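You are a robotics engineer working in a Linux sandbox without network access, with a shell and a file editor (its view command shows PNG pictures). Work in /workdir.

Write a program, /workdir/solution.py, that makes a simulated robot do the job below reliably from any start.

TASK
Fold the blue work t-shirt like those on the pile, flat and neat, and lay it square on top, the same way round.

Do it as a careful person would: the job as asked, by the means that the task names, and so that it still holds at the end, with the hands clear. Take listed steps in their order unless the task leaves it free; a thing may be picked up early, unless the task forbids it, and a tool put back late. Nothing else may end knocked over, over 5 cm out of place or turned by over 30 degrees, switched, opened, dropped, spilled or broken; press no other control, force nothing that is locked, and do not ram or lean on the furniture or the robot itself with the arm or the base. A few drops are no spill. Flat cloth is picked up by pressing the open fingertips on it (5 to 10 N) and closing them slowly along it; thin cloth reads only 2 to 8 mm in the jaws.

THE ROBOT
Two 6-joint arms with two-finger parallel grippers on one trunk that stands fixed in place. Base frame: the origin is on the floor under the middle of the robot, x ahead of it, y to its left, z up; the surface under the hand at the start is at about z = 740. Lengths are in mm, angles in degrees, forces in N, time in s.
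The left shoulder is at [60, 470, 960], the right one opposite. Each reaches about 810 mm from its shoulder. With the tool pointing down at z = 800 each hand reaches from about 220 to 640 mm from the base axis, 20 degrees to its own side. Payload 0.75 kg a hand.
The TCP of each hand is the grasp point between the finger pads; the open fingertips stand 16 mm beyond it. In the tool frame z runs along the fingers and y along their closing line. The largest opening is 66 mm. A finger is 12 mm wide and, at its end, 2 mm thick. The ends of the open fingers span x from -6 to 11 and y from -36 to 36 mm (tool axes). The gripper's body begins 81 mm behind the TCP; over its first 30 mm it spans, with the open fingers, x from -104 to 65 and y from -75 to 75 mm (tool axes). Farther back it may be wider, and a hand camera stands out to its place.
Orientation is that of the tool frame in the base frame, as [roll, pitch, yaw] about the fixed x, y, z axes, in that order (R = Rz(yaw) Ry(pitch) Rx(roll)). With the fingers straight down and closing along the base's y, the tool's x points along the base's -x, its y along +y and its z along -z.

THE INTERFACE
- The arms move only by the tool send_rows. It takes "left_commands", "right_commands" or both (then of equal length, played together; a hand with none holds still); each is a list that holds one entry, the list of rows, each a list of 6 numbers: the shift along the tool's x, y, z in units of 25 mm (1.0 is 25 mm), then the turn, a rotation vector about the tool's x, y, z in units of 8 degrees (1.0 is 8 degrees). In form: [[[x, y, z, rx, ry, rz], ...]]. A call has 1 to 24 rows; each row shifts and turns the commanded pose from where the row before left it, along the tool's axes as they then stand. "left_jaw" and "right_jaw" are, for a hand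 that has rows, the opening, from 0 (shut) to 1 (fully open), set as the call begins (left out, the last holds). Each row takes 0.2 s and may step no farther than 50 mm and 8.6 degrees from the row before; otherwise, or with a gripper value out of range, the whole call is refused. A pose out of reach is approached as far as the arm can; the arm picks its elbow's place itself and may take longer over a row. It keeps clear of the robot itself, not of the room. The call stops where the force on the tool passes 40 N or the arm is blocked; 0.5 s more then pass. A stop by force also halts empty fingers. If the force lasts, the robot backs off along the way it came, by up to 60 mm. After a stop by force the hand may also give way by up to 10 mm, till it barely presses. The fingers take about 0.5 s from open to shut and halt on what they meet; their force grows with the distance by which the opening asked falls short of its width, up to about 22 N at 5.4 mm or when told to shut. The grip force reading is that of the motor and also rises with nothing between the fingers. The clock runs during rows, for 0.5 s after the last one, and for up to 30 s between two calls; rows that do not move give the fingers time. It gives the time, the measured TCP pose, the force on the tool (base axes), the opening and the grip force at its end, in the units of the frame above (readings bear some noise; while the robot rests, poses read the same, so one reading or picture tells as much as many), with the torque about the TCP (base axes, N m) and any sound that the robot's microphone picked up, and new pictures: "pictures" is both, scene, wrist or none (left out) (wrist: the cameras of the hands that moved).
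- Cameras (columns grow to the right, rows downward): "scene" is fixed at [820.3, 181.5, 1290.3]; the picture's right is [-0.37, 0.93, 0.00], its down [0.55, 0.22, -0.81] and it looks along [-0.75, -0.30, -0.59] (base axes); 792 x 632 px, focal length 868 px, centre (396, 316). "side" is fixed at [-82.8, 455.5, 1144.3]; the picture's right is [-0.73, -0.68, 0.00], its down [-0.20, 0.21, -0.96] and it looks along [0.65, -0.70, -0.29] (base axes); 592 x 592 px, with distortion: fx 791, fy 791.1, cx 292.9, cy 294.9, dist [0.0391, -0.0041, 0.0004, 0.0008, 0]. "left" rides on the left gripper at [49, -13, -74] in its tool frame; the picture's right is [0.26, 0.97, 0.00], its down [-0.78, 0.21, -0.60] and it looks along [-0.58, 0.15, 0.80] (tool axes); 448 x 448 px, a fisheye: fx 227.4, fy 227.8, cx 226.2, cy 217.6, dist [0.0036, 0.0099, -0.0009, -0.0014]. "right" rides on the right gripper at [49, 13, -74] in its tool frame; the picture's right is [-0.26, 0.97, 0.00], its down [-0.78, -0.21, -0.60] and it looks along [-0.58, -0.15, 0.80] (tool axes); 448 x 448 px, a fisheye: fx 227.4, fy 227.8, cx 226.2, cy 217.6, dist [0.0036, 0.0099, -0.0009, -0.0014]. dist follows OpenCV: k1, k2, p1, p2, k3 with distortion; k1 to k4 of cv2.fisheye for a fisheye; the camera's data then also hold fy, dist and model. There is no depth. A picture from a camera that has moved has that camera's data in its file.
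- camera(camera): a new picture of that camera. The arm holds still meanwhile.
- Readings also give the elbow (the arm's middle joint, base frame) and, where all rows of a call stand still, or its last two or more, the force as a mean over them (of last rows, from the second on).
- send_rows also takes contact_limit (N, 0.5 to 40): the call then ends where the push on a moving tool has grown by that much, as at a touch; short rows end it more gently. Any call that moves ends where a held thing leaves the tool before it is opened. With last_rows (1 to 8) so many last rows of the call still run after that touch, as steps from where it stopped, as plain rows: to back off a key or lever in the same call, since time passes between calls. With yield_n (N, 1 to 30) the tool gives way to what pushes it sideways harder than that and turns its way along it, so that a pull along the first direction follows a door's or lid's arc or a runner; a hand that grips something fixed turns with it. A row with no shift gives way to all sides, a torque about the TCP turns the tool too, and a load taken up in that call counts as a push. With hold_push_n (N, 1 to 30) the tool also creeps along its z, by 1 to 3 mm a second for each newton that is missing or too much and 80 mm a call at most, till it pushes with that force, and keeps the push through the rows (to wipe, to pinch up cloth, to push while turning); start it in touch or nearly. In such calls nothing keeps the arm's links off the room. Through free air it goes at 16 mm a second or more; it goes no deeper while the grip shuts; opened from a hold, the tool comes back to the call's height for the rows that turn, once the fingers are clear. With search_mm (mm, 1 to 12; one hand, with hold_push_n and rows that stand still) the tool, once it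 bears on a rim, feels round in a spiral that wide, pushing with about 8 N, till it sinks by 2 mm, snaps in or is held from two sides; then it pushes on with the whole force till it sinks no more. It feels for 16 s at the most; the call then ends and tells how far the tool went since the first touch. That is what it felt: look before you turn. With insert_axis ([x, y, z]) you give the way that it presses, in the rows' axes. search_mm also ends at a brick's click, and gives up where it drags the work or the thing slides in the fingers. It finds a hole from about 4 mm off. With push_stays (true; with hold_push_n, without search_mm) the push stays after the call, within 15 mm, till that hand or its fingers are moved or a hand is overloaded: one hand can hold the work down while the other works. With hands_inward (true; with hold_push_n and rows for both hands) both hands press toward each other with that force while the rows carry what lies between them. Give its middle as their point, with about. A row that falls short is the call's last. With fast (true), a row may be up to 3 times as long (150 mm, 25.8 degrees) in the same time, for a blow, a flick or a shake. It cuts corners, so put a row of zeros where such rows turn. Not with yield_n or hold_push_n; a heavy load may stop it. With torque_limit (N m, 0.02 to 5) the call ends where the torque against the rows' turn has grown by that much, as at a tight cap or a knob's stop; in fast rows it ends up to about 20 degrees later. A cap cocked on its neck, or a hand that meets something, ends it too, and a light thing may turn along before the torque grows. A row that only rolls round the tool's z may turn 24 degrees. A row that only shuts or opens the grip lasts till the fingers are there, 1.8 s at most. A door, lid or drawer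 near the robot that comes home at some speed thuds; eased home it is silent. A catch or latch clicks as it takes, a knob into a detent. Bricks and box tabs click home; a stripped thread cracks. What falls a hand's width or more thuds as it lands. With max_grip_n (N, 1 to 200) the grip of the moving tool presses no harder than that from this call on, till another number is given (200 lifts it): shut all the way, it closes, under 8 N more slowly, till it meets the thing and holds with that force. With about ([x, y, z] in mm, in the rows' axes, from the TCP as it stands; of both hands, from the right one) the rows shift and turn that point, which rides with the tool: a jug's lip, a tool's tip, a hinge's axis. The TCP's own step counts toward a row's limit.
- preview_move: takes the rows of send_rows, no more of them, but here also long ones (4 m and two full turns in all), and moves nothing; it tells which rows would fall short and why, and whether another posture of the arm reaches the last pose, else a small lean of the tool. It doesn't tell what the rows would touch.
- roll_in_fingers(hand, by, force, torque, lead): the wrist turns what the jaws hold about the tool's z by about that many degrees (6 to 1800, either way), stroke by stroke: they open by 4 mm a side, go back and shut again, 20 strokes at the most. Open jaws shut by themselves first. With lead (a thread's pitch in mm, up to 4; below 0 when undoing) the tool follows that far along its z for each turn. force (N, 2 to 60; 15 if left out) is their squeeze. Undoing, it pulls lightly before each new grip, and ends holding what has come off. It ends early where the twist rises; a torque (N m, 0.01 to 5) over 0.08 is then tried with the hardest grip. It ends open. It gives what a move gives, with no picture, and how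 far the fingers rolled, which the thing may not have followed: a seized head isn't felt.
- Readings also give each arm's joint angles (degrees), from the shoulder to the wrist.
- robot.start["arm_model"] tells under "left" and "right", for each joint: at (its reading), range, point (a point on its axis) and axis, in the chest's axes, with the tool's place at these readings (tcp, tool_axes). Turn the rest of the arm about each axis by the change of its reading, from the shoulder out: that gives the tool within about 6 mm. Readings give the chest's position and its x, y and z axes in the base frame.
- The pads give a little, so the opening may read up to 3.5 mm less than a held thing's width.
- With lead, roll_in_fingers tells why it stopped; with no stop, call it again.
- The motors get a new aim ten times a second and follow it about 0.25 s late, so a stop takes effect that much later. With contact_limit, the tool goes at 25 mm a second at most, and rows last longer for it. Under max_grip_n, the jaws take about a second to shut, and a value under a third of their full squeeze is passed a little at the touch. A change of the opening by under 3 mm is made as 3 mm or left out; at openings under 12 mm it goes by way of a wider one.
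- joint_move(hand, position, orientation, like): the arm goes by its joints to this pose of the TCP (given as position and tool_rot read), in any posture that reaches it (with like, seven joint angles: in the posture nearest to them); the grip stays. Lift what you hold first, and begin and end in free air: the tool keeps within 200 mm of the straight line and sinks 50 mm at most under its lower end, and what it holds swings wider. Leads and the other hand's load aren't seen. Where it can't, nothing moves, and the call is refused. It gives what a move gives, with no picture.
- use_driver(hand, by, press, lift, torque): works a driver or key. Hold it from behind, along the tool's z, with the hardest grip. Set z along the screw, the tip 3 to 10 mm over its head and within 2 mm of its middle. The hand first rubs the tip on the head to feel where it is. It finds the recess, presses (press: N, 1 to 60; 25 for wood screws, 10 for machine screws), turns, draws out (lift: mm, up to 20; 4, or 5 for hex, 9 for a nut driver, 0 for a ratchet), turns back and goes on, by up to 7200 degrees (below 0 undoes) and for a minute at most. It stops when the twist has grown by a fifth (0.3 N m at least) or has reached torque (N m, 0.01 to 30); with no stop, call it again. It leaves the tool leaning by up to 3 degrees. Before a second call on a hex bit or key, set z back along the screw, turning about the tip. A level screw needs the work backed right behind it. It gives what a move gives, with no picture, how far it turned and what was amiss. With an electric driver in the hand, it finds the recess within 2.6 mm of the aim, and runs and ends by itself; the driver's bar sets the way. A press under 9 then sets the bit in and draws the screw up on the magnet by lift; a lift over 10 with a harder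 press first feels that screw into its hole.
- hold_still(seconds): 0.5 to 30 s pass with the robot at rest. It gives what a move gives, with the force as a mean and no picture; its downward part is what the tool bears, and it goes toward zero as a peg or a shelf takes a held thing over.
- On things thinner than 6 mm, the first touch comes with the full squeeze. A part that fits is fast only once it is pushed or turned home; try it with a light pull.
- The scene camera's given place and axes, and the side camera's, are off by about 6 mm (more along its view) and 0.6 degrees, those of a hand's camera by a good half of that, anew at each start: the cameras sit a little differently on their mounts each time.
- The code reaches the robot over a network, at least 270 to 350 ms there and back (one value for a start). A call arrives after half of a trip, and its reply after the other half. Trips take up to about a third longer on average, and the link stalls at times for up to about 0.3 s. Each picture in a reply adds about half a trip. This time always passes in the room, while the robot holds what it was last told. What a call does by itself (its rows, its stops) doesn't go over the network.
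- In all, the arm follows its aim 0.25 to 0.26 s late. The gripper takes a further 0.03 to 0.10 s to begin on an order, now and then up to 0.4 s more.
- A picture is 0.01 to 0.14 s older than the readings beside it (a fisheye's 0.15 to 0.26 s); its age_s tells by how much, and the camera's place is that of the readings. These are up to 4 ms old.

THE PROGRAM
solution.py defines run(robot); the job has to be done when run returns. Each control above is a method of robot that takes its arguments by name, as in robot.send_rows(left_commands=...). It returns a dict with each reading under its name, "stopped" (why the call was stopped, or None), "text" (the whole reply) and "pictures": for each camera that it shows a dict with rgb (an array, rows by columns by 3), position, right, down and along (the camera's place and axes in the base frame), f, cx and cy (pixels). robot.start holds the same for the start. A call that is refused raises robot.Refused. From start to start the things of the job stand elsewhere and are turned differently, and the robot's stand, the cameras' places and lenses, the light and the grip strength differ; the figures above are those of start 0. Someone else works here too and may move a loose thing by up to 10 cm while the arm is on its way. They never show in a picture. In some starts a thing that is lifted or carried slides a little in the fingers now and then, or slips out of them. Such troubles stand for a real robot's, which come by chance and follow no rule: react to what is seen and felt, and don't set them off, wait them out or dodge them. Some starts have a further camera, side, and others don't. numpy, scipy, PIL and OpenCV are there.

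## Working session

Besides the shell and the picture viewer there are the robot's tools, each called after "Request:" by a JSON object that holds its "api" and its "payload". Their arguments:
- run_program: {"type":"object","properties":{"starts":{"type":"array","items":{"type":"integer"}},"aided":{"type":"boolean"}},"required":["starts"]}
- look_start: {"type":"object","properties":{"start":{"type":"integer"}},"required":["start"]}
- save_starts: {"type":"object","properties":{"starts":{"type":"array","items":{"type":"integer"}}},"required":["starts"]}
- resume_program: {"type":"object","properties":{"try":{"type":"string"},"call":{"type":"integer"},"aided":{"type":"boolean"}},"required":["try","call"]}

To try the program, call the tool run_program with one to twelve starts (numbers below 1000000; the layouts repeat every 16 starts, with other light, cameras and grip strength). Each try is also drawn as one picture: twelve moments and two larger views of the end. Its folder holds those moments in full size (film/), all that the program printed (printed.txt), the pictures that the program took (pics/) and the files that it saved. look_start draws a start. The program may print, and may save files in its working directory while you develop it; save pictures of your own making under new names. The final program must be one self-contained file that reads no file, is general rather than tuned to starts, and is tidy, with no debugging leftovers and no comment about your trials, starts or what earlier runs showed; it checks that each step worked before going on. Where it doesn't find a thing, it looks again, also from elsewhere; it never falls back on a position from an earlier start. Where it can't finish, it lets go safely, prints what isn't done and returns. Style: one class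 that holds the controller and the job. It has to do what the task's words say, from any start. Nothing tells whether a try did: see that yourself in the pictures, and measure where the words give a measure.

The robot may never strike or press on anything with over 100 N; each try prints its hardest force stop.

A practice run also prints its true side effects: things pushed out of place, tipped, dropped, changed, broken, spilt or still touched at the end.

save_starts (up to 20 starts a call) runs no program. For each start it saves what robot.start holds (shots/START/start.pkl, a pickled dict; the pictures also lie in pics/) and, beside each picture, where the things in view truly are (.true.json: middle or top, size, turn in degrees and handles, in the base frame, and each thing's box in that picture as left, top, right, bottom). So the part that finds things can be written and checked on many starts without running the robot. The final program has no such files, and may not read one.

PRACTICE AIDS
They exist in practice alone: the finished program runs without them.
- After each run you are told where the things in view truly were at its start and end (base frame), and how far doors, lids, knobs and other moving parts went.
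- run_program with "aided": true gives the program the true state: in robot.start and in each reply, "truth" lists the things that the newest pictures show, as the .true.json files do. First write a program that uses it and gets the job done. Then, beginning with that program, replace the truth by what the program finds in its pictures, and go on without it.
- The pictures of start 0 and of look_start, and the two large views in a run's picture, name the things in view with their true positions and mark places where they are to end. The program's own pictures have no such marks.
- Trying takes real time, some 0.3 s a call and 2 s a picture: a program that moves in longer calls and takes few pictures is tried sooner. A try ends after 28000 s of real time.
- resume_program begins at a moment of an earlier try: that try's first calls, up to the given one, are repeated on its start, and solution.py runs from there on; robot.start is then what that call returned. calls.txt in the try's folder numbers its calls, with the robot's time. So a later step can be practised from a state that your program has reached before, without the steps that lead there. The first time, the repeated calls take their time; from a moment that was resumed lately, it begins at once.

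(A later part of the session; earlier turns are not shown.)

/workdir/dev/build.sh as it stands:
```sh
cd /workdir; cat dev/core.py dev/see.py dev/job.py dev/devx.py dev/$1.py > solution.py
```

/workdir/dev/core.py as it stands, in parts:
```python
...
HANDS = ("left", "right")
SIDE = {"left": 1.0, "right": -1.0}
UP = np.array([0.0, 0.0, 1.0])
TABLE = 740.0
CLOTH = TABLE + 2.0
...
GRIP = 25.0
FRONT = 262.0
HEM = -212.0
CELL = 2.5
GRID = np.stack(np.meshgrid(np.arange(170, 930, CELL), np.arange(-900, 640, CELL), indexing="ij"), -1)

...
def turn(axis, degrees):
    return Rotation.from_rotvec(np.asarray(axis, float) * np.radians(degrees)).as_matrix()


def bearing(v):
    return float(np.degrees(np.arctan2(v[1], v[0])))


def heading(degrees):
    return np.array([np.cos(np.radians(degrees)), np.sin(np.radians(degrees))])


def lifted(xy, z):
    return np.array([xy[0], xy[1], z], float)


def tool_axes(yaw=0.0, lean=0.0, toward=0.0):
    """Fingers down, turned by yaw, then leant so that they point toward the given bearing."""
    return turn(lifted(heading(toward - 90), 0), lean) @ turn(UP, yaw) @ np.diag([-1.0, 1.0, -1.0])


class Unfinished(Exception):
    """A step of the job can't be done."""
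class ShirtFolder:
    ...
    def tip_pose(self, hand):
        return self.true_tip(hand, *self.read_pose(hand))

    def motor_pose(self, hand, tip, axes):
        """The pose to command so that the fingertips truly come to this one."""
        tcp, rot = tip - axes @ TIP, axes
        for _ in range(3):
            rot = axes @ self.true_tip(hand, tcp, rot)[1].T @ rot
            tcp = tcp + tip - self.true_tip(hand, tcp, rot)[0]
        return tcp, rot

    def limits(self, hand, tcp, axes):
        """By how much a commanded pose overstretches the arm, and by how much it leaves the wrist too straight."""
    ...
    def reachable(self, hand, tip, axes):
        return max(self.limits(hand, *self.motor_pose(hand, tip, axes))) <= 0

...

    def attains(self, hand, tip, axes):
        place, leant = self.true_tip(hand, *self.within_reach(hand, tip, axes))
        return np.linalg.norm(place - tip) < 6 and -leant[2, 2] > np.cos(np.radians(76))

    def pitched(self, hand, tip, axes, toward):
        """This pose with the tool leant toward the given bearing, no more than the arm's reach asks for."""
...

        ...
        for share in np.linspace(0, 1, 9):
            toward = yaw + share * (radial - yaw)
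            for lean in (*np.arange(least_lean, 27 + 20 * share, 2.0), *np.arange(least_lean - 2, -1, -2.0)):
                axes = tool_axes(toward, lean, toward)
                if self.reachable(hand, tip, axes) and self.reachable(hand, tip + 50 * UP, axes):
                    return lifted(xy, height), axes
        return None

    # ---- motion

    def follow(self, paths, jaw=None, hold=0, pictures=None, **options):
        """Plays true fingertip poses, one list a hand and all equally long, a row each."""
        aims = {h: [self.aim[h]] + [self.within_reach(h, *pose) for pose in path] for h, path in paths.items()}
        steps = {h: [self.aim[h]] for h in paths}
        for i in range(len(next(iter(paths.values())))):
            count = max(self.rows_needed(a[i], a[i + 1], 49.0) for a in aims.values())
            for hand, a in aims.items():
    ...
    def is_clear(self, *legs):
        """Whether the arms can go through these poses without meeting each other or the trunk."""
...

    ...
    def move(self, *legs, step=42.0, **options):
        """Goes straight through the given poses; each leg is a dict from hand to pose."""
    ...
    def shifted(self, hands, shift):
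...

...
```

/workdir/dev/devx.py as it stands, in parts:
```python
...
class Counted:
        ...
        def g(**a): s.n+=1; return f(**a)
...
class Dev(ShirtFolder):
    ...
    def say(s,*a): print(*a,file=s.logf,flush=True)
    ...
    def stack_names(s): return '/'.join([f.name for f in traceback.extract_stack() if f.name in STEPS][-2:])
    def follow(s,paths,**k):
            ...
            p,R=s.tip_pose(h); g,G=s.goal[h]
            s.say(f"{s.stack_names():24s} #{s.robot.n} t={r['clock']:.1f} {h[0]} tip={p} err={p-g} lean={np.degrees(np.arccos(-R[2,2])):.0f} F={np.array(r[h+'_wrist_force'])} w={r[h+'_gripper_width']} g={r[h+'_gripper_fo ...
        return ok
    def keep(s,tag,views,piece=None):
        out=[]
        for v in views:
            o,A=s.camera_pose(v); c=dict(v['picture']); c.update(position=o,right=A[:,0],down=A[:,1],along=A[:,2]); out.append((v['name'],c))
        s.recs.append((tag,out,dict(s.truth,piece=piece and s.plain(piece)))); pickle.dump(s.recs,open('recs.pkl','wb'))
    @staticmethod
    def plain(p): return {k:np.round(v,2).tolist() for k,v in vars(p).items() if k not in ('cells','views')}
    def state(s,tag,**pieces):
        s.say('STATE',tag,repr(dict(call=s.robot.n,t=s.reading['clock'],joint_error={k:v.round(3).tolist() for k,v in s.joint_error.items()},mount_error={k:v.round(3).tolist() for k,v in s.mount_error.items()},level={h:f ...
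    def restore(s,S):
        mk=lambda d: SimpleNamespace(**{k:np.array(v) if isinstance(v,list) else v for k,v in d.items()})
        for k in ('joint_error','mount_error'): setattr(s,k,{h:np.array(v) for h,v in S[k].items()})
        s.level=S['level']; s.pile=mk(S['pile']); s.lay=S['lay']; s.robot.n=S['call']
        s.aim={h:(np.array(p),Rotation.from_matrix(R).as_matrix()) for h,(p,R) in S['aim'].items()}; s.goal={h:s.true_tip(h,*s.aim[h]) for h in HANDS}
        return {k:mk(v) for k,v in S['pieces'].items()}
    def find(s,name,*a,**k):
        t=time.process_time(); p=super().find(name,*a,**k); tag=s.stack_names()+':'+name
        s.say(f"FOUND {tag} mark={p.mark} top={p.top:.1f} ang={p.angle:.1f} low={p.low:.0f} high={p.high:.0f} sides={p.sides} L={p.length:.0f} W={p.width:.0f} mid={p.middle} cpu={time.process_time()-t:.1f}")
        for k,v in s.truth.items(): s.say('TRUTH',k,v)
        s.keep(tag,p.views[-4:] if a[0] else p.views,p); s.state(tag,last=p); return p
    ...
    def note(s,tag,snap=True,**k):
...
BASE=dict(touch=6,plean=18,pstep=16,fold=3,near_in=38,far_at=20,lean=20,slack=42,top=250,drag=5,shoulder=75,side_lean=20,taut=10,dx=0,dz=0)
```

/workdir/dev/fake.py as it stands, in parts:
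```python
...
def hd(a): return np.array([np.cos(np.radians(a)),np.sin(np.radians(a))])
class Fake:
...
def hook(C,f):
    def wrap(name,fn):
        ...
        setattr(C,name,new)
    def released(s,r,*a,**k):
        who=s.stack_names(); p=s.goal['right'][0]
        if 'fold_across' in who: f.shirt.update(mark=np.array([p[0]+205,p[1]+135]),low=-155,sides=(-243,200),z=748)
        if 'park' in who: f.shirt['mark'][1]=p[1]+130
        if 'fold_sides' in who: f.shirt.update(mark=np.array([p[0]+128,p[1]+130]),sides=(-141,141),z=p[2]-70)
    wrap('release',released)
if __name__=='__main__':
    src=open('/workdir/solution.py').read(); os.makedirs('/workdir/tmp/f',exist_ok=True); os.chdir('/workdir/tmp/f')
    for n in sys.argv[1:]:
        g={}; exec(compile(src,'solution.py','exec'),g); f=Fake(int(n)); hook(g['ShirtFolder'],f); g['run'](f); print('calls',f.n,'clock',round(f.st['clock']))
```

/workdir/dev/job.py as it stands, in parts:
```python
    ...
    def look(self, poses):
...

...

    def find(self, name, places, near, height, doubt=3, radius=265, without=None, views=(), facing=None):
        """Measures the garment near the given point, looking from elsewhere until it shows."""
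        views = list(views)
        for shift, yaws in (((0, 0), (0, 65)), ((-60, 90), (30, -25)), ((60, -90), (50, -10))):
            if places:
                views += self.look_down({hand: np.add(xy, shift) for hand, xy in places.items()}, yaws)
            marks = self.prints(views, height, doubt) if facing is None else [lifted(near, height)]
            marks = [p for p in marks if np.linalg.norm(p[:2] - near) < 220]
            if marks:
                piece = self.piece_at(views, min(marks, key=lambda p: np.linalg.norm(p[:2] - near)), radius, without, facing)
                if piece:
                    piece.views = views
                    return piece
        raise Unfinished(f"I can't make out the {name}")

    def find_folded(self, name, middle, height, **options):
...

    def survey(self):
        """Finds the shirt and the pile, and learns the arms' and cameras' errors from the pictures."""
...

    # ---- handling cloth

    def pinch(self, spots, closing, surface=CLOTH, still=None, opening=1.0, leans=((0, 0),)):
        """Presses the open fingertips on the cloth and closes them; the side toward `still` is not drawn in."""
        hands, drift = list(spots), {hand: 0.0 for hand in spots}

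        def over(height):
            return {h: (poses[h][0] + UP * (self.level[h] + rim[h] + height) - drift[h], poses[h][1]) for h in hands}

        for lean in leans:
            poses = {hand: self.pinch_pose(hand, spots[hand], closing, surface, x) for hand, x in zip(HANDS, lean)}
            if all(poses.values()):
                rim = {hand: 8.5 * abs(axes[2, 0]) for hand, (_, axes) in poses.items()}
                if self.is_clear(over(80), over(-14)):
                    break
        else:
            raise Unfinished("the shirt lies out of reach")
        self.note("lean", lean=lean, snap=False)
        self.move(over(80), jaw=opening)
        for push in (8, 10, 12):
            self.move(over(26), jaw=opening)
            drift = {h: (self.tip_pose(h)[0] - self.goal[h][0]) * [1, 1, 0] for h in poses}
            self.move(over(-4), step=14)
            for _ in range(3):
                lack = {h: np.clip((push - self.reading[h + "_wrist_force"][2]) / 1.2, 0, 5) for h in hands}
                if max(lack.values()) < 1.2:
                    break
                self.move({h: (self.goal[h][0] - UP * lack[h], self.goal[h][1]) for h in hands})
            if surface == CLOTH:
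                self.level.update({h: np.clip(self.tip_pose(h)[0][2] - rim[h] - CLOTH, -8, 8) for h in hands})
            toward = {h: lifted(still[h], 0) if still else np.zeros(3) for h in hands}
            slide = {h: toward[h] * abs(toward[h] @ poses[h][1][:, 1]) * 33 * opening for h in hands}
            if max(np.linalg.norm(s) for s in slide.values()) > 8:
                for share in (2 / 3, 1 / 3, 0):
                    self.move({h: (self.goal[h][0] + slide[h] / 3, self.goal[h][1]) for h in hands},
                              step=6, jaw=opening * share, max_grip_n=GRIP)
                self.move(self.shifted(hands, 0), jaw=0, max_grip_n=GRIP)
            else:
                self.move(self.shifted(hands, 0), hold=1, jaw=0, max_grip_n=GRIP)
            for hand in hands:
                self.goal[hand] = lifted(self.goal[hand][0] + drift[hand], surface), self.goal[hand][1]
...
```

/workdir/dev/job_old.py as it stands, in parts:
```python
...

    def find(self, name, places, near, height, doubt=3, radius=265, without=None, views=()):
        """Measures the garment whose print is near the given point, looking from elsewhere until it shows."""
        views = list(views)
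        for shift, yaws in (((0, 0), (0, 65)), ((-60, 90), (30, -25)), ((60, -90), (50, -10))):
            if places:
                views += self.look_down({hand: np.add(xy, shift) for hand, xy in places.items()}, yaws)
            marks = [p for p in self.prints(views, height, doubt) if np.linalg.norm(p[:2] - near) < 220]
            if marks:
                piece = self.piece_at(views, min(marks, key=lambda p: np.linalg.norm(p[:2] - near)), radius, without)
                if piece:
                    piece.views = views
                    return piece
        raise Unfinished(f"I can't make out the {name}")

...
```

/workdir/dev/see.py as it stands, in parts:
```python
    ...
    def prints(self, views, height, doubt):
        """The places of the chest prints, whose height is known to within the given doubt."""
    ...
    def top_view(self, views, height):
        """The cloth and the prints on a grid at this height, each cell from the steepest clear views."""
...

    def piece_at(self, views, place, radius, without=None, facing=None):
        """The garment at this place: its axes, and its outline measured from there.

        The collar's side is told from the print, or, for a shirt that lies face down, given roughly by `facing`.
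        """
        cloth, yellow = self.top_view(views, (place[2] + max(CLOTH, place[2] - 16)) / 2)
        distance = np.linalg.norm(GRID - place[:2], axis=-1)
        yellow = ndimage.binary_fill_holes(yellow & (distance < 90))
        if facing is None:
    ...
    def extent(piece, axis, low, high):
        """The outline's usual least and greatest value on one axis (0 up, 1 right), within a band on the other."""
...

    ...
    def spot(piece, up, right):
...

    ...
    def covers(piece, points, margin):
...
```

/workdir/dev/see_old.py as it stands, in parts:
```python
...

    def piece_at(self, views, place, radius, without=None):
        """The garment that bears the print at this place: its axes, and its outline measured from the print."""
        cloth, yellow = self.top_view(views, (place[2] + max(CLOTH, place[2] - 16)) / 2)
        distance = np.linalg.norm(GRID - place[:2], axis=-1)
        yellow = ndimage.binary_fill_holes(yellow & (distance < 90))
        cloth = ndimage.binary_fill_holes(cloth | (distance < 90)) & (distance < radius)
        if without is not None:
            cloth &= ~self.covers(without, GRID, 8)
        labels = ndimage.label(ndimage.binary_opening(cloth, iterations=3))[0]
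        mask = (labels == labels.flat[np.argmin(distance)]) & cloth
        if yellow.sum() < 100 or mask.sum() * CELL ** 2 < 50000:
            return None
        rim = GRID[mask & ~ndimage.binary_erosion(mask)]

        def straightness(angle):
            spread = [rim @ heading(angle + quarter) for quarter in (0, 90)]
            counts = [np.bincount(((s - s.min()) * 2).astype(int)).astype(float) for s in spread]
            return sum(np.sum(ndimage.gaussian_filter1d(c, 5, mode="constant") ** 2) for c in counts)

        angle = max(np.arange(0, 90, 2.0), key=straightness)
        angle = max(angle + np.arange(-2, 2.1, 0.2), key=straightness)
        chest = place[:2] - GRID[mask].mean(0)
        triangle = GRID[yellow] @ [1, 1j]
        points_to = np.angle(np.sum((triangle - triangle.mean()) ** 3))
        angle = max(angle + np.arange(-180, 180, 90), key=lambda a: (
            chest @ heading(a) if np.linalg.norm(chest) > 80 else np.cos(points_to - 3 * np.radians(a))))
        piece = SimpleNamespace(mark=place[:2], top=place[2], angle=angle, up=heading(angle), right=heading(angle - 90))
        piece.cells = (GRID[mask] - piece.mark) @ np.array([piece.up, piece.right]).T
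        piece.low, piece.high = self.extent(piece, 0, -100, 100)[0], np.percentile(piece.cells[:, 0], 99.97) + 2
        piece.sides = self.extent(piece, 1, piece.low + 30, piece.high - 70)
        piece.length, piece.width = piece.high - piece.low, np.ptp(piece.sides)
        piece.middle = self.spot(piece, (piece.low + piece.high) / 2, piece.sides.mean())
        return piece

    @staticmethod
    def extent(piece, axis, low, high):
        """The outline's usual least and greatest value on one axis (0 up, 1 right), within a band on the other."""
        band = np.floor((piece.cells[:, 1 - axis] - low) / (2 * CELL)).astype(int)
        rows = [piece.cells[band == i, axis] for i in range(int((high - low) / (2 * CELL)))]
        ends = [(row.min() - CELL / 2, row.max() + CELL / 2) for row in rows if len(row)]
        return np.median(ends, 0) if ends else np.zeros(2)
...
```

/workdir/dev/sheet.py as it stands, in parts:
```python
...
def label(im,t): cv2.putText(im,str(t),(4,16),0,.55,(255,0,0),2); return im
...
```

```bash
cd /workdir; cp dev/job.py dev/job_x3.py; cp dev/core.py dev/core_x3.py; cp dev/see.py dev/see_x3.py
python3 - <<'EOF'
import re
c=open('dev/core.py').read()
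c=c.replace('HEM = -212.0\n','')
a=c.index('    def attains('); b=c.index('    # ---- motion')
c=c[:a]+'''    def pitched(self, hand, tip, axes, line):
        """This pose with the tool turned about the level line of this bearing, no more than the arm's reach asks for."""
        options = [turn(lifted(heading(line), 0), pitch) @ axes for pitch in sorted(range(-75, 76, 3), key=abs)]
        return tip, min(options, key=lambda a: max(self.limits(hand, *self.motor_pose(hand, tip, a))[0], -8))

    def pinch_pose(self, hand, xy, yaw, height, least_lean):
        """Fingertips level on this point, leaning as nearly toward the given bearing as the arm's reach allows."""
        radial = bearing(lifted(xy, 0) - self.shoulder[hand])
        tip = lifted(xy, height - 14)
        for share in np.linspace(0, 1, 9):
            toward = yaw + share * (radial - yaw)
            for lean in (*np.arange(least_lean, 28 + 20 * share, 2.0), *np.arange(least_lean - 2, -1, -2.0)):
                axes = tool_axes(toward, lean, toward)
                if self.reachable(hand, tip, axes) and self.reachable(hand, tip + 50 * UP, axes):
                    return lifted(xy, height), axes
        return None

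'''+c[b:]
open('dev/core.py','w').write(c)

s=open('dev/see.py').read()
a=s.index('    def piece_at('); b=s.index('    @staticmethod\n    def extent')
s=s[:a]+'''    def piece_at(self, views, place, radius, without=None):
        """The garment whose print is at this place: its axes, and its outline measured from the print."""
        cloth, yellow = self.top_view(views, (place[2] + max(CLOTH, place[2] - 16)) / 2)
        distance = np.linalg.norm(GRID - place[:2], axis=-1)
        yellow = ndimage.binary_fill_holes(yellow & (distance < 90))
        cloth = ndimage.binary_fill_holes(cloth | (distance < 90)) & (distance < radius)
        if without is not None:
            cloth &= ~self.covers(without, GRID, 8)
        labels = ndimage.label(ndimage.binary_opening(cloth, iterations=3))[0]
        mask = (labels == labels.flat[np.argmin(distance)]) & (labels > 0)
        mask = ndimage.binary_dilation(mask, iterations=3) & cloth
        if yellow.sum() < 100 or mask.sum() * CELL ** 2 < 50000:
            return None
        rim = GRID[mask & ~ndimage.binary_erosion(mask)]

        def straightness(angle):
            spread = [rim @ heading(angle + quarter) for quarter in (0, 90)]
            counts = [np.bincount(((s - s.min()) * 2).astype(int)).astype(float) for s in spread]
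            return sum(np.sum(ndimage.gaussian_filter1d(c, 5, mode="constant") ** 2) for c in counts)

        angle = max(np.arange(0, 90, 2.0), key=straightness)
        angle = max(angle + np.arange(-2, 2.1, 0.2), key=straightness)
        quarters = angle + np.arange(-180, 180, 90)
        chest = place[:2] - GRID[mask].mean(0)
        triangle = GRID[yellow] @ [1, 1j]
        points_to = np.angle(np.sum((triangle - triangle.mean()) ** 3))
        if np.linalg.norm(chest) > 80:
            angle = max(quarters, key=lambda a: chest @ heading(a))
        else:
            angle = max(quarters, key=lambda a: np.cos(points_to - 3 * np.radians(a)))
        piece = self.measured(GRID[mask], place, angle)
        piece.tri = angle + ((np.degrees(points_to) / 3 - angle + 60) % 120 - 60)
        return piece

    def measured(self, outline, place, angle):
        piece = SimpleNamespace(mark=place[:2], top=place[2], angle=angle, up=heading(angle), right=heading(angle - 90))
        piece.cells = (outline - piece.mark) @ np.array([piece.up, piece.right]).T
        middle = piece.cells[np.abs(piece.cells[:, 1]) < 120]
        piece.low, piece.high = self.extent(piece, 0, -100, 100)[0], np.percentile(middle[:, 0], 99.97) + 2
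        piece.sides = self.extent(piece, 1, piece.low + 30, piece.high - 70)
        piece.length, piece.width = piece.high - piece.low, np.ptp(piece.sides)
        piece.middle = self.spot(piece, (piece.low + piece.high) / 2, piece.sides.mean())
        return piece

    def by_collar(self, piece):
        """The same garment with its axis laid from the print through the middle of the collar, if that shows."""
        tips = []
        for side in (-1, 1):
            cells = piece.cells[np.abs(piece.cells[:, 1] - 75 * side) < 55]
            tips.append(cells[cells[:, 0] > cells[:, 0].max() - 4].mean(0))
        up, right = np.mean(tips, 0)
        self.note("collar", tips=tips, snap=False)
        if not (130 < np.linalg.norm(tips[0] - tips[1]) < 175 and 175 < up < 225):
            return piece
        outline = piece.mark + piece.cells @ np.array([piece.up, piece.right])
        return self.measured(outline, lifted(piece.mark, piece.top), piece.angle - bearing((up, right)))

'''+s[b:]
open('dev/see.py','w').write(s)

j=open('dev/job.py').read()
j=j.replace(', views=(), facing=None):',', views=()):')
j=j.replace('''            marks = self.prints(views, height, doubt) if facing is None else [lifted(near, height)]
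            marks = [p for p in marks if''','''            marks = [p for p in self.prints(views, height, doubt) if''').replace('radius, without, facing)','radius, without)')
j=j[:j.index('    # ---- handling cloth')]+'''    # ---- handling cloth

    def pinch(self, spots, yaw, surface=CLOTH, leans=(0,)):
        """Presses the open fingertips on the cloth at these spots and closes them."""
        hands, drift = list(spots), {hand: 0.0 for hand in spots}

        def over(height):
            return {h: (poses[h][0] + UP * (self.level[h] + rim[h] + height) - drift[h], poses[h][1]) for h in hands}

        for lean in leans:
            poses = {hand: self.pinch_pose(hand, spots[hand], yaw, surface, lean) for hand in hands}
            if all(poses.values()):
                rim = {hand: 8.5 * abs(axes[2, 0]) for hand, (_, axes) in poses.items()}
                if self.is_clear(over(80), over(-14)):
                    break
        else:
            raise Unfinished("the shirt lies out of reach")
        self.note("lean", lean=lean, snap=False)
        self.move(over(80), jaw=1.0)
        for push in (8, 10, 12):
            self.move(over(26), jaw=1.0)
            drift = {h: (self.tip_pose(h)[0] - self.goal[h][0]) * [1, 1, 0] for h in poses}
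            self.move(over(-4), step=14)
            for _ in range(3):
                lack = {h: np.clip((push - self.reading[h + "_wrist_force"][2]) / 1.2, 0, 5) for h in hands}
                if max(lack.values()) < 1.2:
                    break
                self.move({h: (self.goal[h][0] - UP * lack[h], self.goal[h][1]) for h in hands})
            if surface == CLOTH:
                self.level.update({h: np.clip(self.tip_pose(h)[0][2] - rim[h] - CLOTH, -8, 8) for h in hands})
            self.move(self.shifted(hands, 0), hold=1, jaw=0, max_grip_n=GRIP)
            for hand in hands:
                self.goal[hand] = lifted(self.goal[hand][0] + drift[hand], surface), self.goal[hand][1]
            hands = [hand for hand in hands if not self.holds(hand)]
            if not hands:
                return
            self.move(over(25))
        raise Unfinished("the fingers don't catch the cloth")

    def holds(self, hand):
        return 1.3 < self.reading[hand + "_gripper_width"] < 25

    def carry(self, legs, step):
        if not self.move(*legs, step=step) or not all(self.holds(hand) for hand in legs[0]):
            raise Unfinished("the cloth slipped or the arms were stopped: " + str(self.reading["stopped"]))

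    def release(self, hands, away, opening=0.3):
        away = lifted(away, 0)
        self.move(self.shifted(hands, 0), jaw=opening)
        self.move(self.shifted(hands, 8 * away + 10 * UP), self.shifted(hands, 12 * away + 70 * UP), step=25)

    def rest_pose(self, hand):
        return np.array([380.0, 380.0 * SIDE[hand], 1080.0]), tool_axes()

    # ---- the steps of the job

    def find_halved(self, middle):
        places = {"left": middle} if middle[1] > 150 else {"left": middle + [0, 130], "right": middle - [0, 130]}
        return self.by_collar(self.find("halved shirt", places, middle, CLOTH + 8, radius=480, without=self.pile))

    def fold_across(self, shirt):
        """Hangs the shirt by its waist and lays it down with the hem half under the collar half."""
        line = self.pile.low - self.V["fold"]
        seam = self.extent(shirt, 1, line - 40, line + 40)[0]
        near, far = ("right", "left") if self.spot(shirt, line, 0)[1] > self.V["swap"] else HANDS
        spots = {near: self.spot(shirt, line, seam + self.V["near_in"]), far: self.spot(shirt, line, self.V["far_at"])}
        self.pinch(spots, shirt.angle - 90, leans=(self.V["lean"], 0))
        grips = dict(self.goal)
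        span = np.linalg.norm(spots[far] - spots[near]) + self.V["slack"]
        hang, start = shirt.high - line - 22, spots[near][1]
        top = 250 if near == "right" else self.V["top"]

        def held(y, high):
            return {near: self.pitched(near, np.array([FRONT, y, CLOTH + high]), grips[near][1], 0),
                    far: (np.array([FRONT + span, y, CLOTH + high]), grips[far][1])}

        self.carry([self.shifted(HANDS, 40 * UP), held(start + 25, 110), held(top - 70, hang + 20), held(top, hang + 28)], 30)
        self.note("hung")
        self.carry([held(top - 15, hang - 15), held(top - hang + 25, 45), held(top - hang - self.V["drag"], 16)], 24)
        self.note("laid")
        self.release(HANDS, (0, -1))
        return self.find_halved(np.array([FRONT + 170, top - hang + 150]))

    def park(self, shirt):
        """Draws the halved shirt aside by its neck, to leave room for the pile between the arms."""
        shift = np.array([self.V["park_x"] - shirt.mark[0], self.V["park_y"] - shirt.mark[1] - shirt.low])
        self.move({"right": self.rest_pose("right")})
        self.pinch({"left": self.spot(shirt, self.V["neck"], self.V["neck_side"])}, shirt.angle - 90, CLOTH + 3)
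        end = lifted(shift - [0, self.V["gather"]], self.level["left"])
        self.carry([self.shifted(["left"], s) for s in (22 * UP, end + 22 * UP, end)], 25)
        self.note("drawn")
        self.release(["left"], (0, 0), opening=self.V["spread"])
        return self.find_halved(shirt.mark + shift)

    def fold_sides(self, shirt, pile):
        """Hangs the halved shirt by one fold line and lays it on the pile so that both sides end underneath."""
        line = -pile.width / 2 + self.V["line"]
        low = self.extent(shirt, 0, line - 10, line + 40)[0]
        spots = {"left": self.spot(shirt, shirt.high - self.V["shoulder"], line), "right": self.spot(shirt, low + 25, line)}
        self.pinch(spots, shirt.angle, CLOTH + 3, leans=(25, 17, 9))
        grips = dict(self.goal)
        span = np.linalg.norm(spots["left"] - spots["right"]) + self.V["taut"]
        up = (pile.low + pile.high - span - self.V["shoulder"]) / 2 + 15 + self.V["dup"]
        surface = pile.top + 8

        def held(start, angle, height):
            tips = {"right": start, "left": start + span * heading(angle)}
            return {h: self.pitched(h, lifted(tips[h], height + self.level[h]),
                                    turn(UP, angle - shirt.angle) @ grips[h][1], angle) for h in HANDS}

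        def above(right, height):
            return held(self.spot(pile, up, right), pile.angle, surface + height)

        near, far, turn_at = pile.sides[0] + self.V["dnear"], pile.sides[1] + self.V["dx"], pile.width + self.V["dz"]
        self.carry([held(spots["right"] + [15, 0], shirt.angle, CLOTH + 70),
                    held(spots["right"] + [15, -40], shirt.angle - 10, CLOTH + 330),
                    held(spots["right"] + [0, -90], (shirt.angle + pile.angle) / 2, CLOTH + 500),
                    above(far - 210, turn_at + 205)], 32)
        self.note("hung")
        self.carry([above(far - 190, turn_at + 175), above(far - 95, turn_at + 90), above(far, turn_at)], 22)
        self.note("turning")
        self.carry([above(far - 110, turn_at - 110), above(near + 55, 42), above(near + 25, 18)], 22)
        self.note("laid")
        self.release(HANDS, -pile.right)
        return self.find_folded("folded shirt", pile.mark, pile.top + 22, doubt=8)

    def push_pile(self, pile, middle, angle):
        """Pushes the pile by one side along a bend toward this place, and returns where it should then be.

        A push ends early where the bend changes, the arm's reach ends, or the place is near enough for a last look.
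        """
        way = middle - pile.middle
        side = 90 * np.sign(way @ heading(angle + 90))
        length = np.linalg.norm(way)
        askew = (bearing(way) - pile.angle - side + 180) % 360 - 180
        last_turn = np.clip(angle - pile.angle, -BEND * length, BEND * length)
        bow = np.clip(6 * askew - 3 * last_turn, abs(last_turn) - BEND * length, BEND * length - abs(last_turn))
        shares = np.linspace(0, 1, int(length / self.V["pstep"]) + 2)
        facings = pile.angle + side + last_turn * shares + bow * shares * (1 - shares)
        levers = self.V["c"] ** 2 * np.radians(last_turn + bow * (1 - 2 * shares)) / length
        track = np.vstack([[0, 0], np.cumsum(heading((facings[1:] + facings[:-1]) / 2).T, 0)])
        track = pile.middle + track * (way @ heading(angle + side)) / (track[-1] @ heading(angle + side))
        count = np.sum((np.abs(levers - levers[0]) < 50) & ((length < 250) | (length * (1 - shares) > 130)))
        count = max(count, min(len(track), 7))
        lever = levers[:count].mean()

        def pose(hand, i, back=0.0, height=0.0):
            tip = track[i] - (pile.width / 2 + self.V["touch"] + back) * heading(facings[i]) + lever * heading(facings[i] - 90)
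            return lifted(tip, TABLE + 13 + self.level[hand] + height), tool_axes(facings[i], self.V["plean"], facings[i])

        def strain(hand, i, back=0.0):
            return self.limits(hand, *self.motor_pose(hand, *pose(hand, i, back)))[0]

        hand = min(HANDS, key=lambda h: max(strain(h, 0, 28), strain(h, min(5, count - 1))))
        other = HANDS[hand == "left"]
        last = max(i for i in range(count) if i == 0 or strain(hand, i) < 25)
        self.move({hand: pose(hand, 0, 28, 130), other: self.rest_pose(other)}, jaw=1.0)
        self.move({hand: pose(hand, 0, 28)}, step=30)
        self.follow({hand: [pose(hand, 0, 14)] + [pose(hand, i) for i in range(last + 1)]}, hold=1)
        self.move({hand: pose(hand, last, 30, 5)}, {hand: pose(hand, last, 45, 130)}, step=30)
        self.note("pushed", snap=False, hand=hand, last=(last, len(track)), lever=round(lever), bow=round(bow / 4), expect=track[last], angle=round(facings[last] - side, 1))
        return track[last]

    def find_again(self, pile, near, without=None):
        """The pile at its present place, with the outline that it is known to have around its print."""
        seen = self.find_folded("pile", near, pile.top, without=without)
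        pile = SimpleNamespace(**vars(pile) | dict(mark=seen.mark, angle=seen.angle, up=seen.up, right=seen.right))
        pile.middle = self.spot(pile, (pile.low + pile.high) / 2, pile.sides.mean())
        return pile

    def slide_pile(self, pile, middle, angle, slack, without=None):
        for _ in range(7):
            if abs(middle[1] - pile.middle[1]) < slack:
                break
            pile = self.find_again(pile, self.push_pile(pile, middle, angle), without)
        return pile

    def work(self):
        shirt = self.fold_across(self.survey())
        home = self.pile
        shirt = self.park(shirt)
        edge = self.spot(shirt, shirt.low, 0)[1]
        self.pile = self.slide_pile(home, np.array([self.V["pile_x"], min(edge - 165, -20)]), 0.0, 7, shirt)
        shirt = self.find_halved(shirt.mark)
        folded = self.fold_sides(shirt, self.pile)
        self.finish(folded, home)

    def finish(self, folded, home):
        offset = np.array([self.pile.up, self.pile.right]) @ (self.pile.mark - folded.mark)
        stack = SimpleNamespace(**vars(self.pile) | dict(
            top=folded.top, low=self.pile.low + offset[0], high=self.pile.high + offset[0], sides=self.pile.sides + offset[1]))
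        self.slide_pile(stack, home.middle, home.angle, 12)
        self.move({hand: self.rest_pose(hand) for hand in HANDS})
'''
open('dev/job.py','w').write(j)
c=open('dev/core.py').read().replace('CELL = 2.5\n','BEND = 0.25\nCELL = 2.5\n'); open('dev/core.py','w').write(c)
d=open('dev/devx.py').read()
d=d[:d.index('BASE=')]+"BASE=dict(touch=6,plean=18,pstep=16,c=125,fold=3,near_in=70,far_at=110,lean=10,slack=72,top=115,swap=-15,drag=5,park_x=415,park_y=142,neck=120,neck_side=-10,gather=15,spread=1.0,line=5,shoulder=85,taut=10,dup=0,dnear=0,dx=7,dz=3,pile_x=405)\n"
d=d.replace("low={p.low:.0f} high","tri={p.tri:.1f} low={p.low:.0f} high")
open('dev/devx.py','w').write(d)
EOF
cat > dev/e10.py <<'EOF'
def run(robot):
    d=Dev(robot); d.V=dict(BASE)
    d.V.update({0:dict(neck=100,spread=0.4,gather=25),8:dict(far_at=100),12:dict(swap=40,far_at=100),7:dict(shoulder=100,dx=-5),1:dict(slack=85)}.get(d.lay,{})); d.say('V',d.V)
    try: d.work()
    except Unfinished as e: print('NOT DONE',e)
EOF
sh dev/build.sh e10
python3 - <<'EOF'
f=open('dev/fake.py').read()
a=f.index("    def released(s,r"); b=f.index("if __name__")
f=f[:a]+'''    def released(s,r,*a,**k):
        who=s.stack_names(); p=min((s.goal[h][0] for h in ('left','right')),key=lambda p:p[0])
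        if 'fold_across' in who: f.shirt.update(mark=np.array([p[0]+160,p[1]+135]),low=-150,sides=(-203,241),z=748)
        if 'park' in who: f.shirt['mark']=s.goal['left'][0][:2]+[10,-105]
        if 'fold_sides' in who: f.shirt.update(mark=f.pile['mark'].copy(),a=f.pile['a'],sides=(-141,141),z=795); f.on=True
    def pushed(s,r,*a,**k):
        for q in (f.pile,f.shirt)[:1+f.on]: q.update(a=s.last_note['angle']); q['mark']=r-25*hd(q['a'])
    f.on=False
    wrap('note',lambda s,r,tag,**k: setattr(s,'last_note',k))
    wrap('release',released); wrap('push_pile',pushed)
'''+f[b:]
f=f.replace("hook(g['ShirtFolder'],f)","hook(g['Dev'],f)")
open('dev/fake.py','w').write(f)
EOF
for n in 12 5 13; do python3 dev/fake.py $n; grep -a "NOTE\|FOUND" tmp/f/log.txt | cut -c1-190 | sed 's/np.float64//g;s/array//g' | grep -v "hung\|laid\|turning\|drawn\|collar"; done; grep -a "fold_sides" tmp/f/log.txt | grep -av STATE | cut -c1-120
```

```text
calls 84 clock 229
FOUND survey:pile mark=[ 526.  -493.8] top=773.7 ang=1.8 tri=2.4 low=-156 high=211 sides=[-143.7  145.4] L=367 W=289 mid=[ 553.7 -493.8] cpu=0.8
FOUND survey:shirt mark=[446.8 171.1] top=742.1 ang=90.4 tri=90.0 low=-480 high=206 sides=[-206.7  183.3] L=686 W=390 mid=[436.1  34.2] cpu=0.5
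NOTE lean {'lean': 10}
FOUND fold_across:halved shirt mark=[ 421.8 -110.1] top=748.8 ang=90.6 tri=90.0 low=-151 high=206 sides=[-203.  242.] L=357 W=445 mid=[441.  -82.1] cpu=0.5
NOTE lean {'lean': 0}
FOUND park:halved shirt mark=[414.3 293.1] top=750.0 ang=90.6 tri=89.8 low=-151 high=207 sides=[-203.  242.] L=358 W=445 mid=[433.5 321.4] cpu=0.2
NOTE pushed {'hand': 'right', 'last': (14, 32), 'lever': 29, 'bow': 25, 'expect': ([ 488. , -280.8]), 'angle': (25.7)}
FOUND slide_pile:pile mark=[ 465.2 -291.5] top=773.7 ang=25.2 tri=25.6 low=-157 high=211 sides=[-145.7  146.2] L=368 W=292 mid=[ 489.6 -280.2] cpu=0.2
NOTE pushed {'hand': 'right', 'last': (8, 18), 'lever': -7, 'bow': 9, 'expect': ([ 436.5, -163.9]), 'angle': (22.1)}
FOUND slide_pile:pile mark=[ 413.2 -173. ] top=773.7 ang=21.6 tri=22.1 low=-157 high=212 sides=[-146.   145.7] L=369 W=292 mid=[ 438.7 -162.8] cpu=0.2
NOTE pushed {'hand': 'right', 'last': (9, 11), 'lever': -38, 'bow': 4, 'expect': ([406.9, -38.1]), 'angle': (3.5)}
FOUND slide_pile:pile mark=[382.  -39.5] top=773.7 ang=3.2 tri=3.4 low=-157 high=212 sides=[-147.2  143.8] L=368 W=291 mid=[409.5 -36.3] cpu=0.3
NOTE pushed {'hand': 'right', 'last': (1, 2), 'lever': -55, 'bow': 0, 'expect': ([409.3, -23.6]), 'angle': (0.0)}
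FOUND slide_pile:pile mark=[384.1 -23.5] top=773.7 ang=0.6 tri=-0.1 low=-156 high=212 sides=[-147.2  143.4] L=368 W=291 mid=[412.1 -21.3] cpu=0.3
FOUND :halved shirt mark=[414.4 293.1] top=749.9 ang=89.4 tri=90.2 low=-151 high=207 sides=[-203.2  241.9] L=358 W=445 mid=[434.  320.9] cpu=0.2
NOTE lean {'lean': 25}
FOUND fold_sides:folded shirt mark=[383.9 -23.7] top=795.5 ang=0.8 tri=0.1 low=-153 high=212 sides=[-144.9  142.7] L=365 W=288 mid=[413.6 -22.2] cpu=0.2
NOTE pushed {'hand': 'left', 'last': (14, 32), 'lever': 29, 'bow': 23, 'expect': ([ 471.5, -237.4]), 'angle': (24.3)}
FOUND finish/slide_pile:pile mark=[ 448.6 -247.6] top=795.6 ang=23.8 tri=24.2 low=-152 high=211 sides=[-143.7  143.6] L=363 W=287 mid=[ 475.6 -235.7] cpu=0.2
NOTE pushed {'hand': 'right', 'last': (8, 18), 'lever': -8, 'bow': 7, 'expect': ([ 523.8, -354.3]), 'angle': (20.0)}
FOUND finish/slide_pile:pile mark=[ 500.1 -362.6] top=795.6 ang=19.6 tri=20.0 low=-152 high=211 sides=[-143.6  143.8] L=363 W=287 mid=[ 527.9 -352.8] cpu=0.3
NOTE pushed {'hand': 'right', 'last': (9, 10), 'lever': -34, 'bow': 0, 'expect': ([ 553.7, -493.8]), 'angle': (1.8)}
FOUND finish/slide_pile:pile mark=[ 528.6 -494.4] top=795.5 ang=1.4 tri=2.1 low=-152 high=212 sides=[-143.5  142.9] L=364 W=286 mid=[ 558.5 -493.3] cpu=0.3
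calls 73 clock 205
FOUND survey:pile mark=[ 490.5 -625.2] top=774.6 ang=0.6 tri=0.2 low=-157 high=212 sides=[-143.9  145.6] L=369 W=289 mid=[ 518.2 -625.7] cpu=0.8
FOUND survey:shirt mark=[447.   20.8] top=742.0 ang=90.4 tri=89.9 low=-480 high=206 sides=[-206.8  183.2] L=686 W=390 mid=[ 436.1 -116.1] cpu=0.5
NOTE lean {'lean': 10}
FOUND fold_across:halved shirt mark=[ 421.9 -110.9] top=749.1 ang=90.6 tri=90.0 low=-150 high=207 sides=[-203.1  242. ] L=357 W=445 mid=[441.  -82.3] cpu=0.5
NOTE lean {'lean': 0}
FOUND park:halved shirt mark=[415. 292.] top=750.0 ang=89.4 tri=89.9 low=-151 high=208 sides=[-203.8  241.4] L=359 W=445 mid=[434.1 320.5] cpu=0.2
NOTE pushed {'hand': 'right', 'last': (30, 40), 'lever': 6, 'bow': 16, 'expect': ([ 420.2, -164.5]), 'angle': (11.2)}
FOUND slide_pile:pile mark=[ 395.6 -169.7] top=774.6 ang=11.6 tri=11.2 low=-157 high=211 sides=[-145.8  145.1] L=368 W=291 mid=[ 422.  -163.9] cpu=0.3
NOTE pushed {'hand': 'right', 'last': (9, 10), 'lever': -22, 'bow': 2, 'expect': ([405. , -23.8]), 'angle': (0.0)}
FOUND slide_pile:pile mark=[380.  -24.1] top=774.6 ang=0.6 tri=-0.0 low=-156 high=213 sides=[-147.9  143.8] L=369 W=292 mid=[408.1 -21.8] cpu=0.3
FOUND :halved shirt mark=[415. 292.] top=750.0 ang=89.4 tri=90.0 low=-151 high=208 sides=[-203.8  241.7] L=359 W=446 mid=[434.2 320.5] cpu=0.3
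NOTE lean {'lean': 25}
FOUND fold_sides:folded shirt mark=[379.8 -24.4] top=796.4 ang=-0.6 tri=-0.1 low=-153 high=211 sides=[-145.5  141.8] L=365 W=287 mid=[408.8 -22.8] cpu=0.2
NOTE pushed {'hand': 'left', 'last': (14, 40), 'lever': 6, 'bow': 15, 'expect': ([ 440.7, -241.7]), 'angle': (14.2)}
FOUND finish/slide_pile:pile mark=[ 416.3 -248.3] top=796.5 ang=13.8 tri=14.4 low=-152 high=210 sides=[-143.7  142.8] L=362 W=287 mid=[ 444.6 -241. ] cpu=0.2
NOTE pushed {'hand': 'right', 'last': (16, 26), 'lever': -3, 'bow': 6, 'expect': ([ 503.2, -485.7]), 'angle': (10.6)}
FOUND finish/slide_pile:pile mark=[ 478.3 -490.6] top=796.4 ang=11.0 tri=10.3 low=-152 high=211 sides=[-143.4  143.4] L=363 W=287 mid=[ 507.1 -485. ] cpu=0.2
NOTE pushed {'hand': 'right', 'last': (9, 10), 'lever': -20, 'bow': -1, 'expect': ([ 518.2, -625.7]), 'angle': (0.6)}
FOUND finish/slide_pile:pile mark=[ 492.7 -626.1] top=796.4 ang=1.2 tri=0.3 low=-151 high=211 sides=[-142.9  143.3] L=362 W=286 mid=[ 522.4 -625.6] cpu=0.2
calls 66 clock 181
FOUND survey:pile mark=[ 414.9 -436.9] top=774.0 ang=-0.6 tri=-0.0 low=-156 high=211 sides=[-143.2  144.3] L=367 W=288 mid=[ 442.4 -437.7] cpu=0.8
FOUND survey:shirt mark=[446.8 220.9] top=742.0 ang=90.4 tri=90.0 low=-480 high=207 sides=[-206.7  183.4] L=686 W=390 mid=[436.1  84.3] cpu=0.5
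NOTE lean {'lean': 10}
FOUND fold_across:halved shirt mark=[421.7  24.5] top=749.0 ang=90.6 tri=89.8 low=-151 high=207 sides=[-202.9  242.2] L=358 W=445 mid=[441.   52.7] cpu=0.5
NOTE lean {'lean': 0}
FOUND park:halved shirt mark=[414.4 292.6] top=749.9 ang=90.6 tri=90.1 low=-151 high=208 sides=[-203.1  241.9] L=359 W=445 mid=[433.5 320.9] cpu=0.2
NOTE pushed {'hand': 'right', 'last': (17, 27), 'lever': 8, 'bow': 8, 'expect': ([ 415.7, -167.3]), 'angle': (7.2)}
FOUND slide_pile:pile mark=[ 390.8 -170.4] top=774.0 ang=6.8 tri=7.2 low=-157 high=211 sides=[-146.  145.] L=368 W=291 mid=[ 417.7 -166.6] cpu=0.2
NOTE pushed {'hand': 'right', 'last': (10, 11), 'lever': -13, 'bow': 3, 'expect': ([405. , -23.8]), 'angle': (0.0)}
FOUND slide_pile:pile mark=[379.9 -23.6] top=774.0 ang=0.8 tri=0.0 low=-156 high=211 sides=[-147.3  143.8] L=367 W=291 mid=[407.4 -21.4] cpu=0.3
FOUND :halved shirt mark=[414.3 292.8] top=750.0 ang=90.6 tri=89.9 low=-151 high=207 sides=[-203.  242.] L=359 W=445 mid=[433.5 321. ] cpu=0.2
NOTE lean {'lean': 25}
FOUND fold_sides:folded shirt mark=[379.6 -23.8] top=795.9 ang=0.8 tri=0.1 low=-153 high=213 sides=[-145.   142.2] L=367 W=287 mid=[409.4 -22. ] cpu=0.2
NOTE pushed {'hand': 'left', 'last': (13, 27), 'lever': 6, 'bow': 7, 'expect': ([ 426.2, -230.7]), 'angle': (7.2)}
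FOUND finish/slide_pile:pile mark=[ 401.3 -233.8] top=795.8 ang=7.6 tri=6.9 low=-152 high=211 sides=[-143.6  143. ] L=363 W=287 mid=[ 430.4 -229.6] cpu=0.2
NOTE pushed {'hand': 'right', 'last': (13, 14), 'lever': -11, 'bow': 0, 'expect': ([ 442.4, -437.7]), 'angle': (-0.6)}
FOUND finish/slide_pile:pile mark=[ 417.3 -437.3] top=795.8 ang=-0.8 tri=-1.1 low=-152 high=211 sides=[-143.2  142.9] L=363 W=286 mid=[ 446.5 -437.6] cpu=0.2
fold_sides/pinch         #48 t=111.7 l tip=[275.4 414.5 824.6] err=[0. 0. 0.] lean=25 F=[0 0 8] w=66.0 g=0.1 q=[-4. 92. 
fold_sides/pinch         #48 t=111.7 r tip=[275.6 166.2 824.9] err=[-0. -0.  0.] lean=27 F=[0 0 8] w=66.0 g=0.0 q=[ 27. 
fold_sides/pinch         #49 t=112.9 l tip=[275.4 414.5 770.6] err=[0. 0. 0.] lean=25 F=[0 0 8] w=66.0 g=0.1 q=[-4. 92. 
fold_sides/pinch         #49 t=112.9 r tip=[275.6 166.2 770.9] err=[-0. -0.  0.] lean=27 F=[0 0 8] w=66.0 g=0.0 q=[ 27. 
fold_sides/pinch         #50 t=114.4 l tip=[275.4 414.4 740.6] err=[0. 0. 0.] lean=25 F=[0 0 8] w=66.0 g=0.1 q=[-4. 92. 
fold_sides/pinch         #50 t=114.4 r tip=[275.6 166.2 740.9] err=[-0. -0.  0.] lean=27 F=[0 0 8] w=66.0 g=0.0 q=[ 27. 
fold_sides/pinch         #51 t=115.6 l tip=[275.4 414.4 740.6] err=[0. 0. 0.] lean=25 F=[0 0 8] w=3 g=0.1 q=[-4. 92.  0.
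fold_sides/pinch         #51 t=115.6 r tip=[275.6 166.2 740.9] err=[-0. -0.  0.] lean=27 F=[0 0 8] w=3 g=0.0 q=[ 27.  52
fold_sides               #53 t=124.7 l tip=[ 508.2   36.9 1273.6] err=[-0. -0.  0.] lean=74 F=[0 0 8] w=3 g=0.1 q=[-4. 9
fold_sides               #53 t=124.7 r tip=[ 250.    33.3 1273.6] err=[-0. -0.  0.] lean=53 F=[0 0 8] w=3 g=0.0 q=[ 27. 
fold_sides               #55 t=128.4 l tip=[ 503.1 -161.8 1066.7] err=[-8.  11.3 -1.9] lean=77 F=[0 0 8] w=3 g=0.1 q=[-4
fold_sides               #55 t=128.4 r tip=[ 252.9 -176.7 1068.6] err=[-0. -0.  0.] lean=27 F=[0 0 8] w=3 g=0.0 q=[ 27. 
fold_sides               #57 t=133.0 l tip=[507.4  96.4 796. ] err=[-0. -0.  0.] lean=25 F=[0 0 8] w=3 g=0.1 q=[-4. 92. 
fold_sides               #57 t=133.0 r tip=[249.2  92.8 796. ] err=[-0. -0.  0.] lean=27 F=[0 0 8] w=3 g=0.0 q=[ 27.  52
fold_sides/release       #59 t=134.1 l tip=[507.4  96.4 796. ] err=[-0. -0.  0.] lean=25 F=[0 0 8] w=19.8 g=0.1 q=[-4. 9
fold_sides/release       #59 t=134.1 r tip=[249.2  92.8 796. ] err=[-0. -0.  0.] lean=27 F=[0 0 8] w=19.8 g=0.0 q=[ 27. 
fold_sides/release       #60 t=135.8 l tip=[507.2 108.4 866. ] err=[-0. -0.  0.] lean=25 F=[0 0 8] w=19.8 g=0.1 q=[-4. 9
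fold_sides/release       #60 t=135.8 r tip=[249.  104.8 866. ] err=[-0. -0.  0.] lean=28 F=[0 0 8] w=19.8 g=0.0 q=[ 27. 
fold_sides/look          #61 t=138.6 r tip=[ 340.4  -78.6 1126.1] err=[-0. -0.  0.] lean=10 F=[0 0 8] w=66.0 g=0.0 q=[ 2
fold_sides/look          #62 t=141.7 r tip=[ 340.4  -78.6 1126.1] err=[-0. -0.  0.] lean=10 F=[0 0 8] w=66.0 g=0.0 q=[ 2
FOUND fold_sides:folded shirt mark=[379.6 -23.8] top=795.9 ang=0.8 tri=0.1 low=-153 high=213 sides=[-145.   142.2] L=367
```

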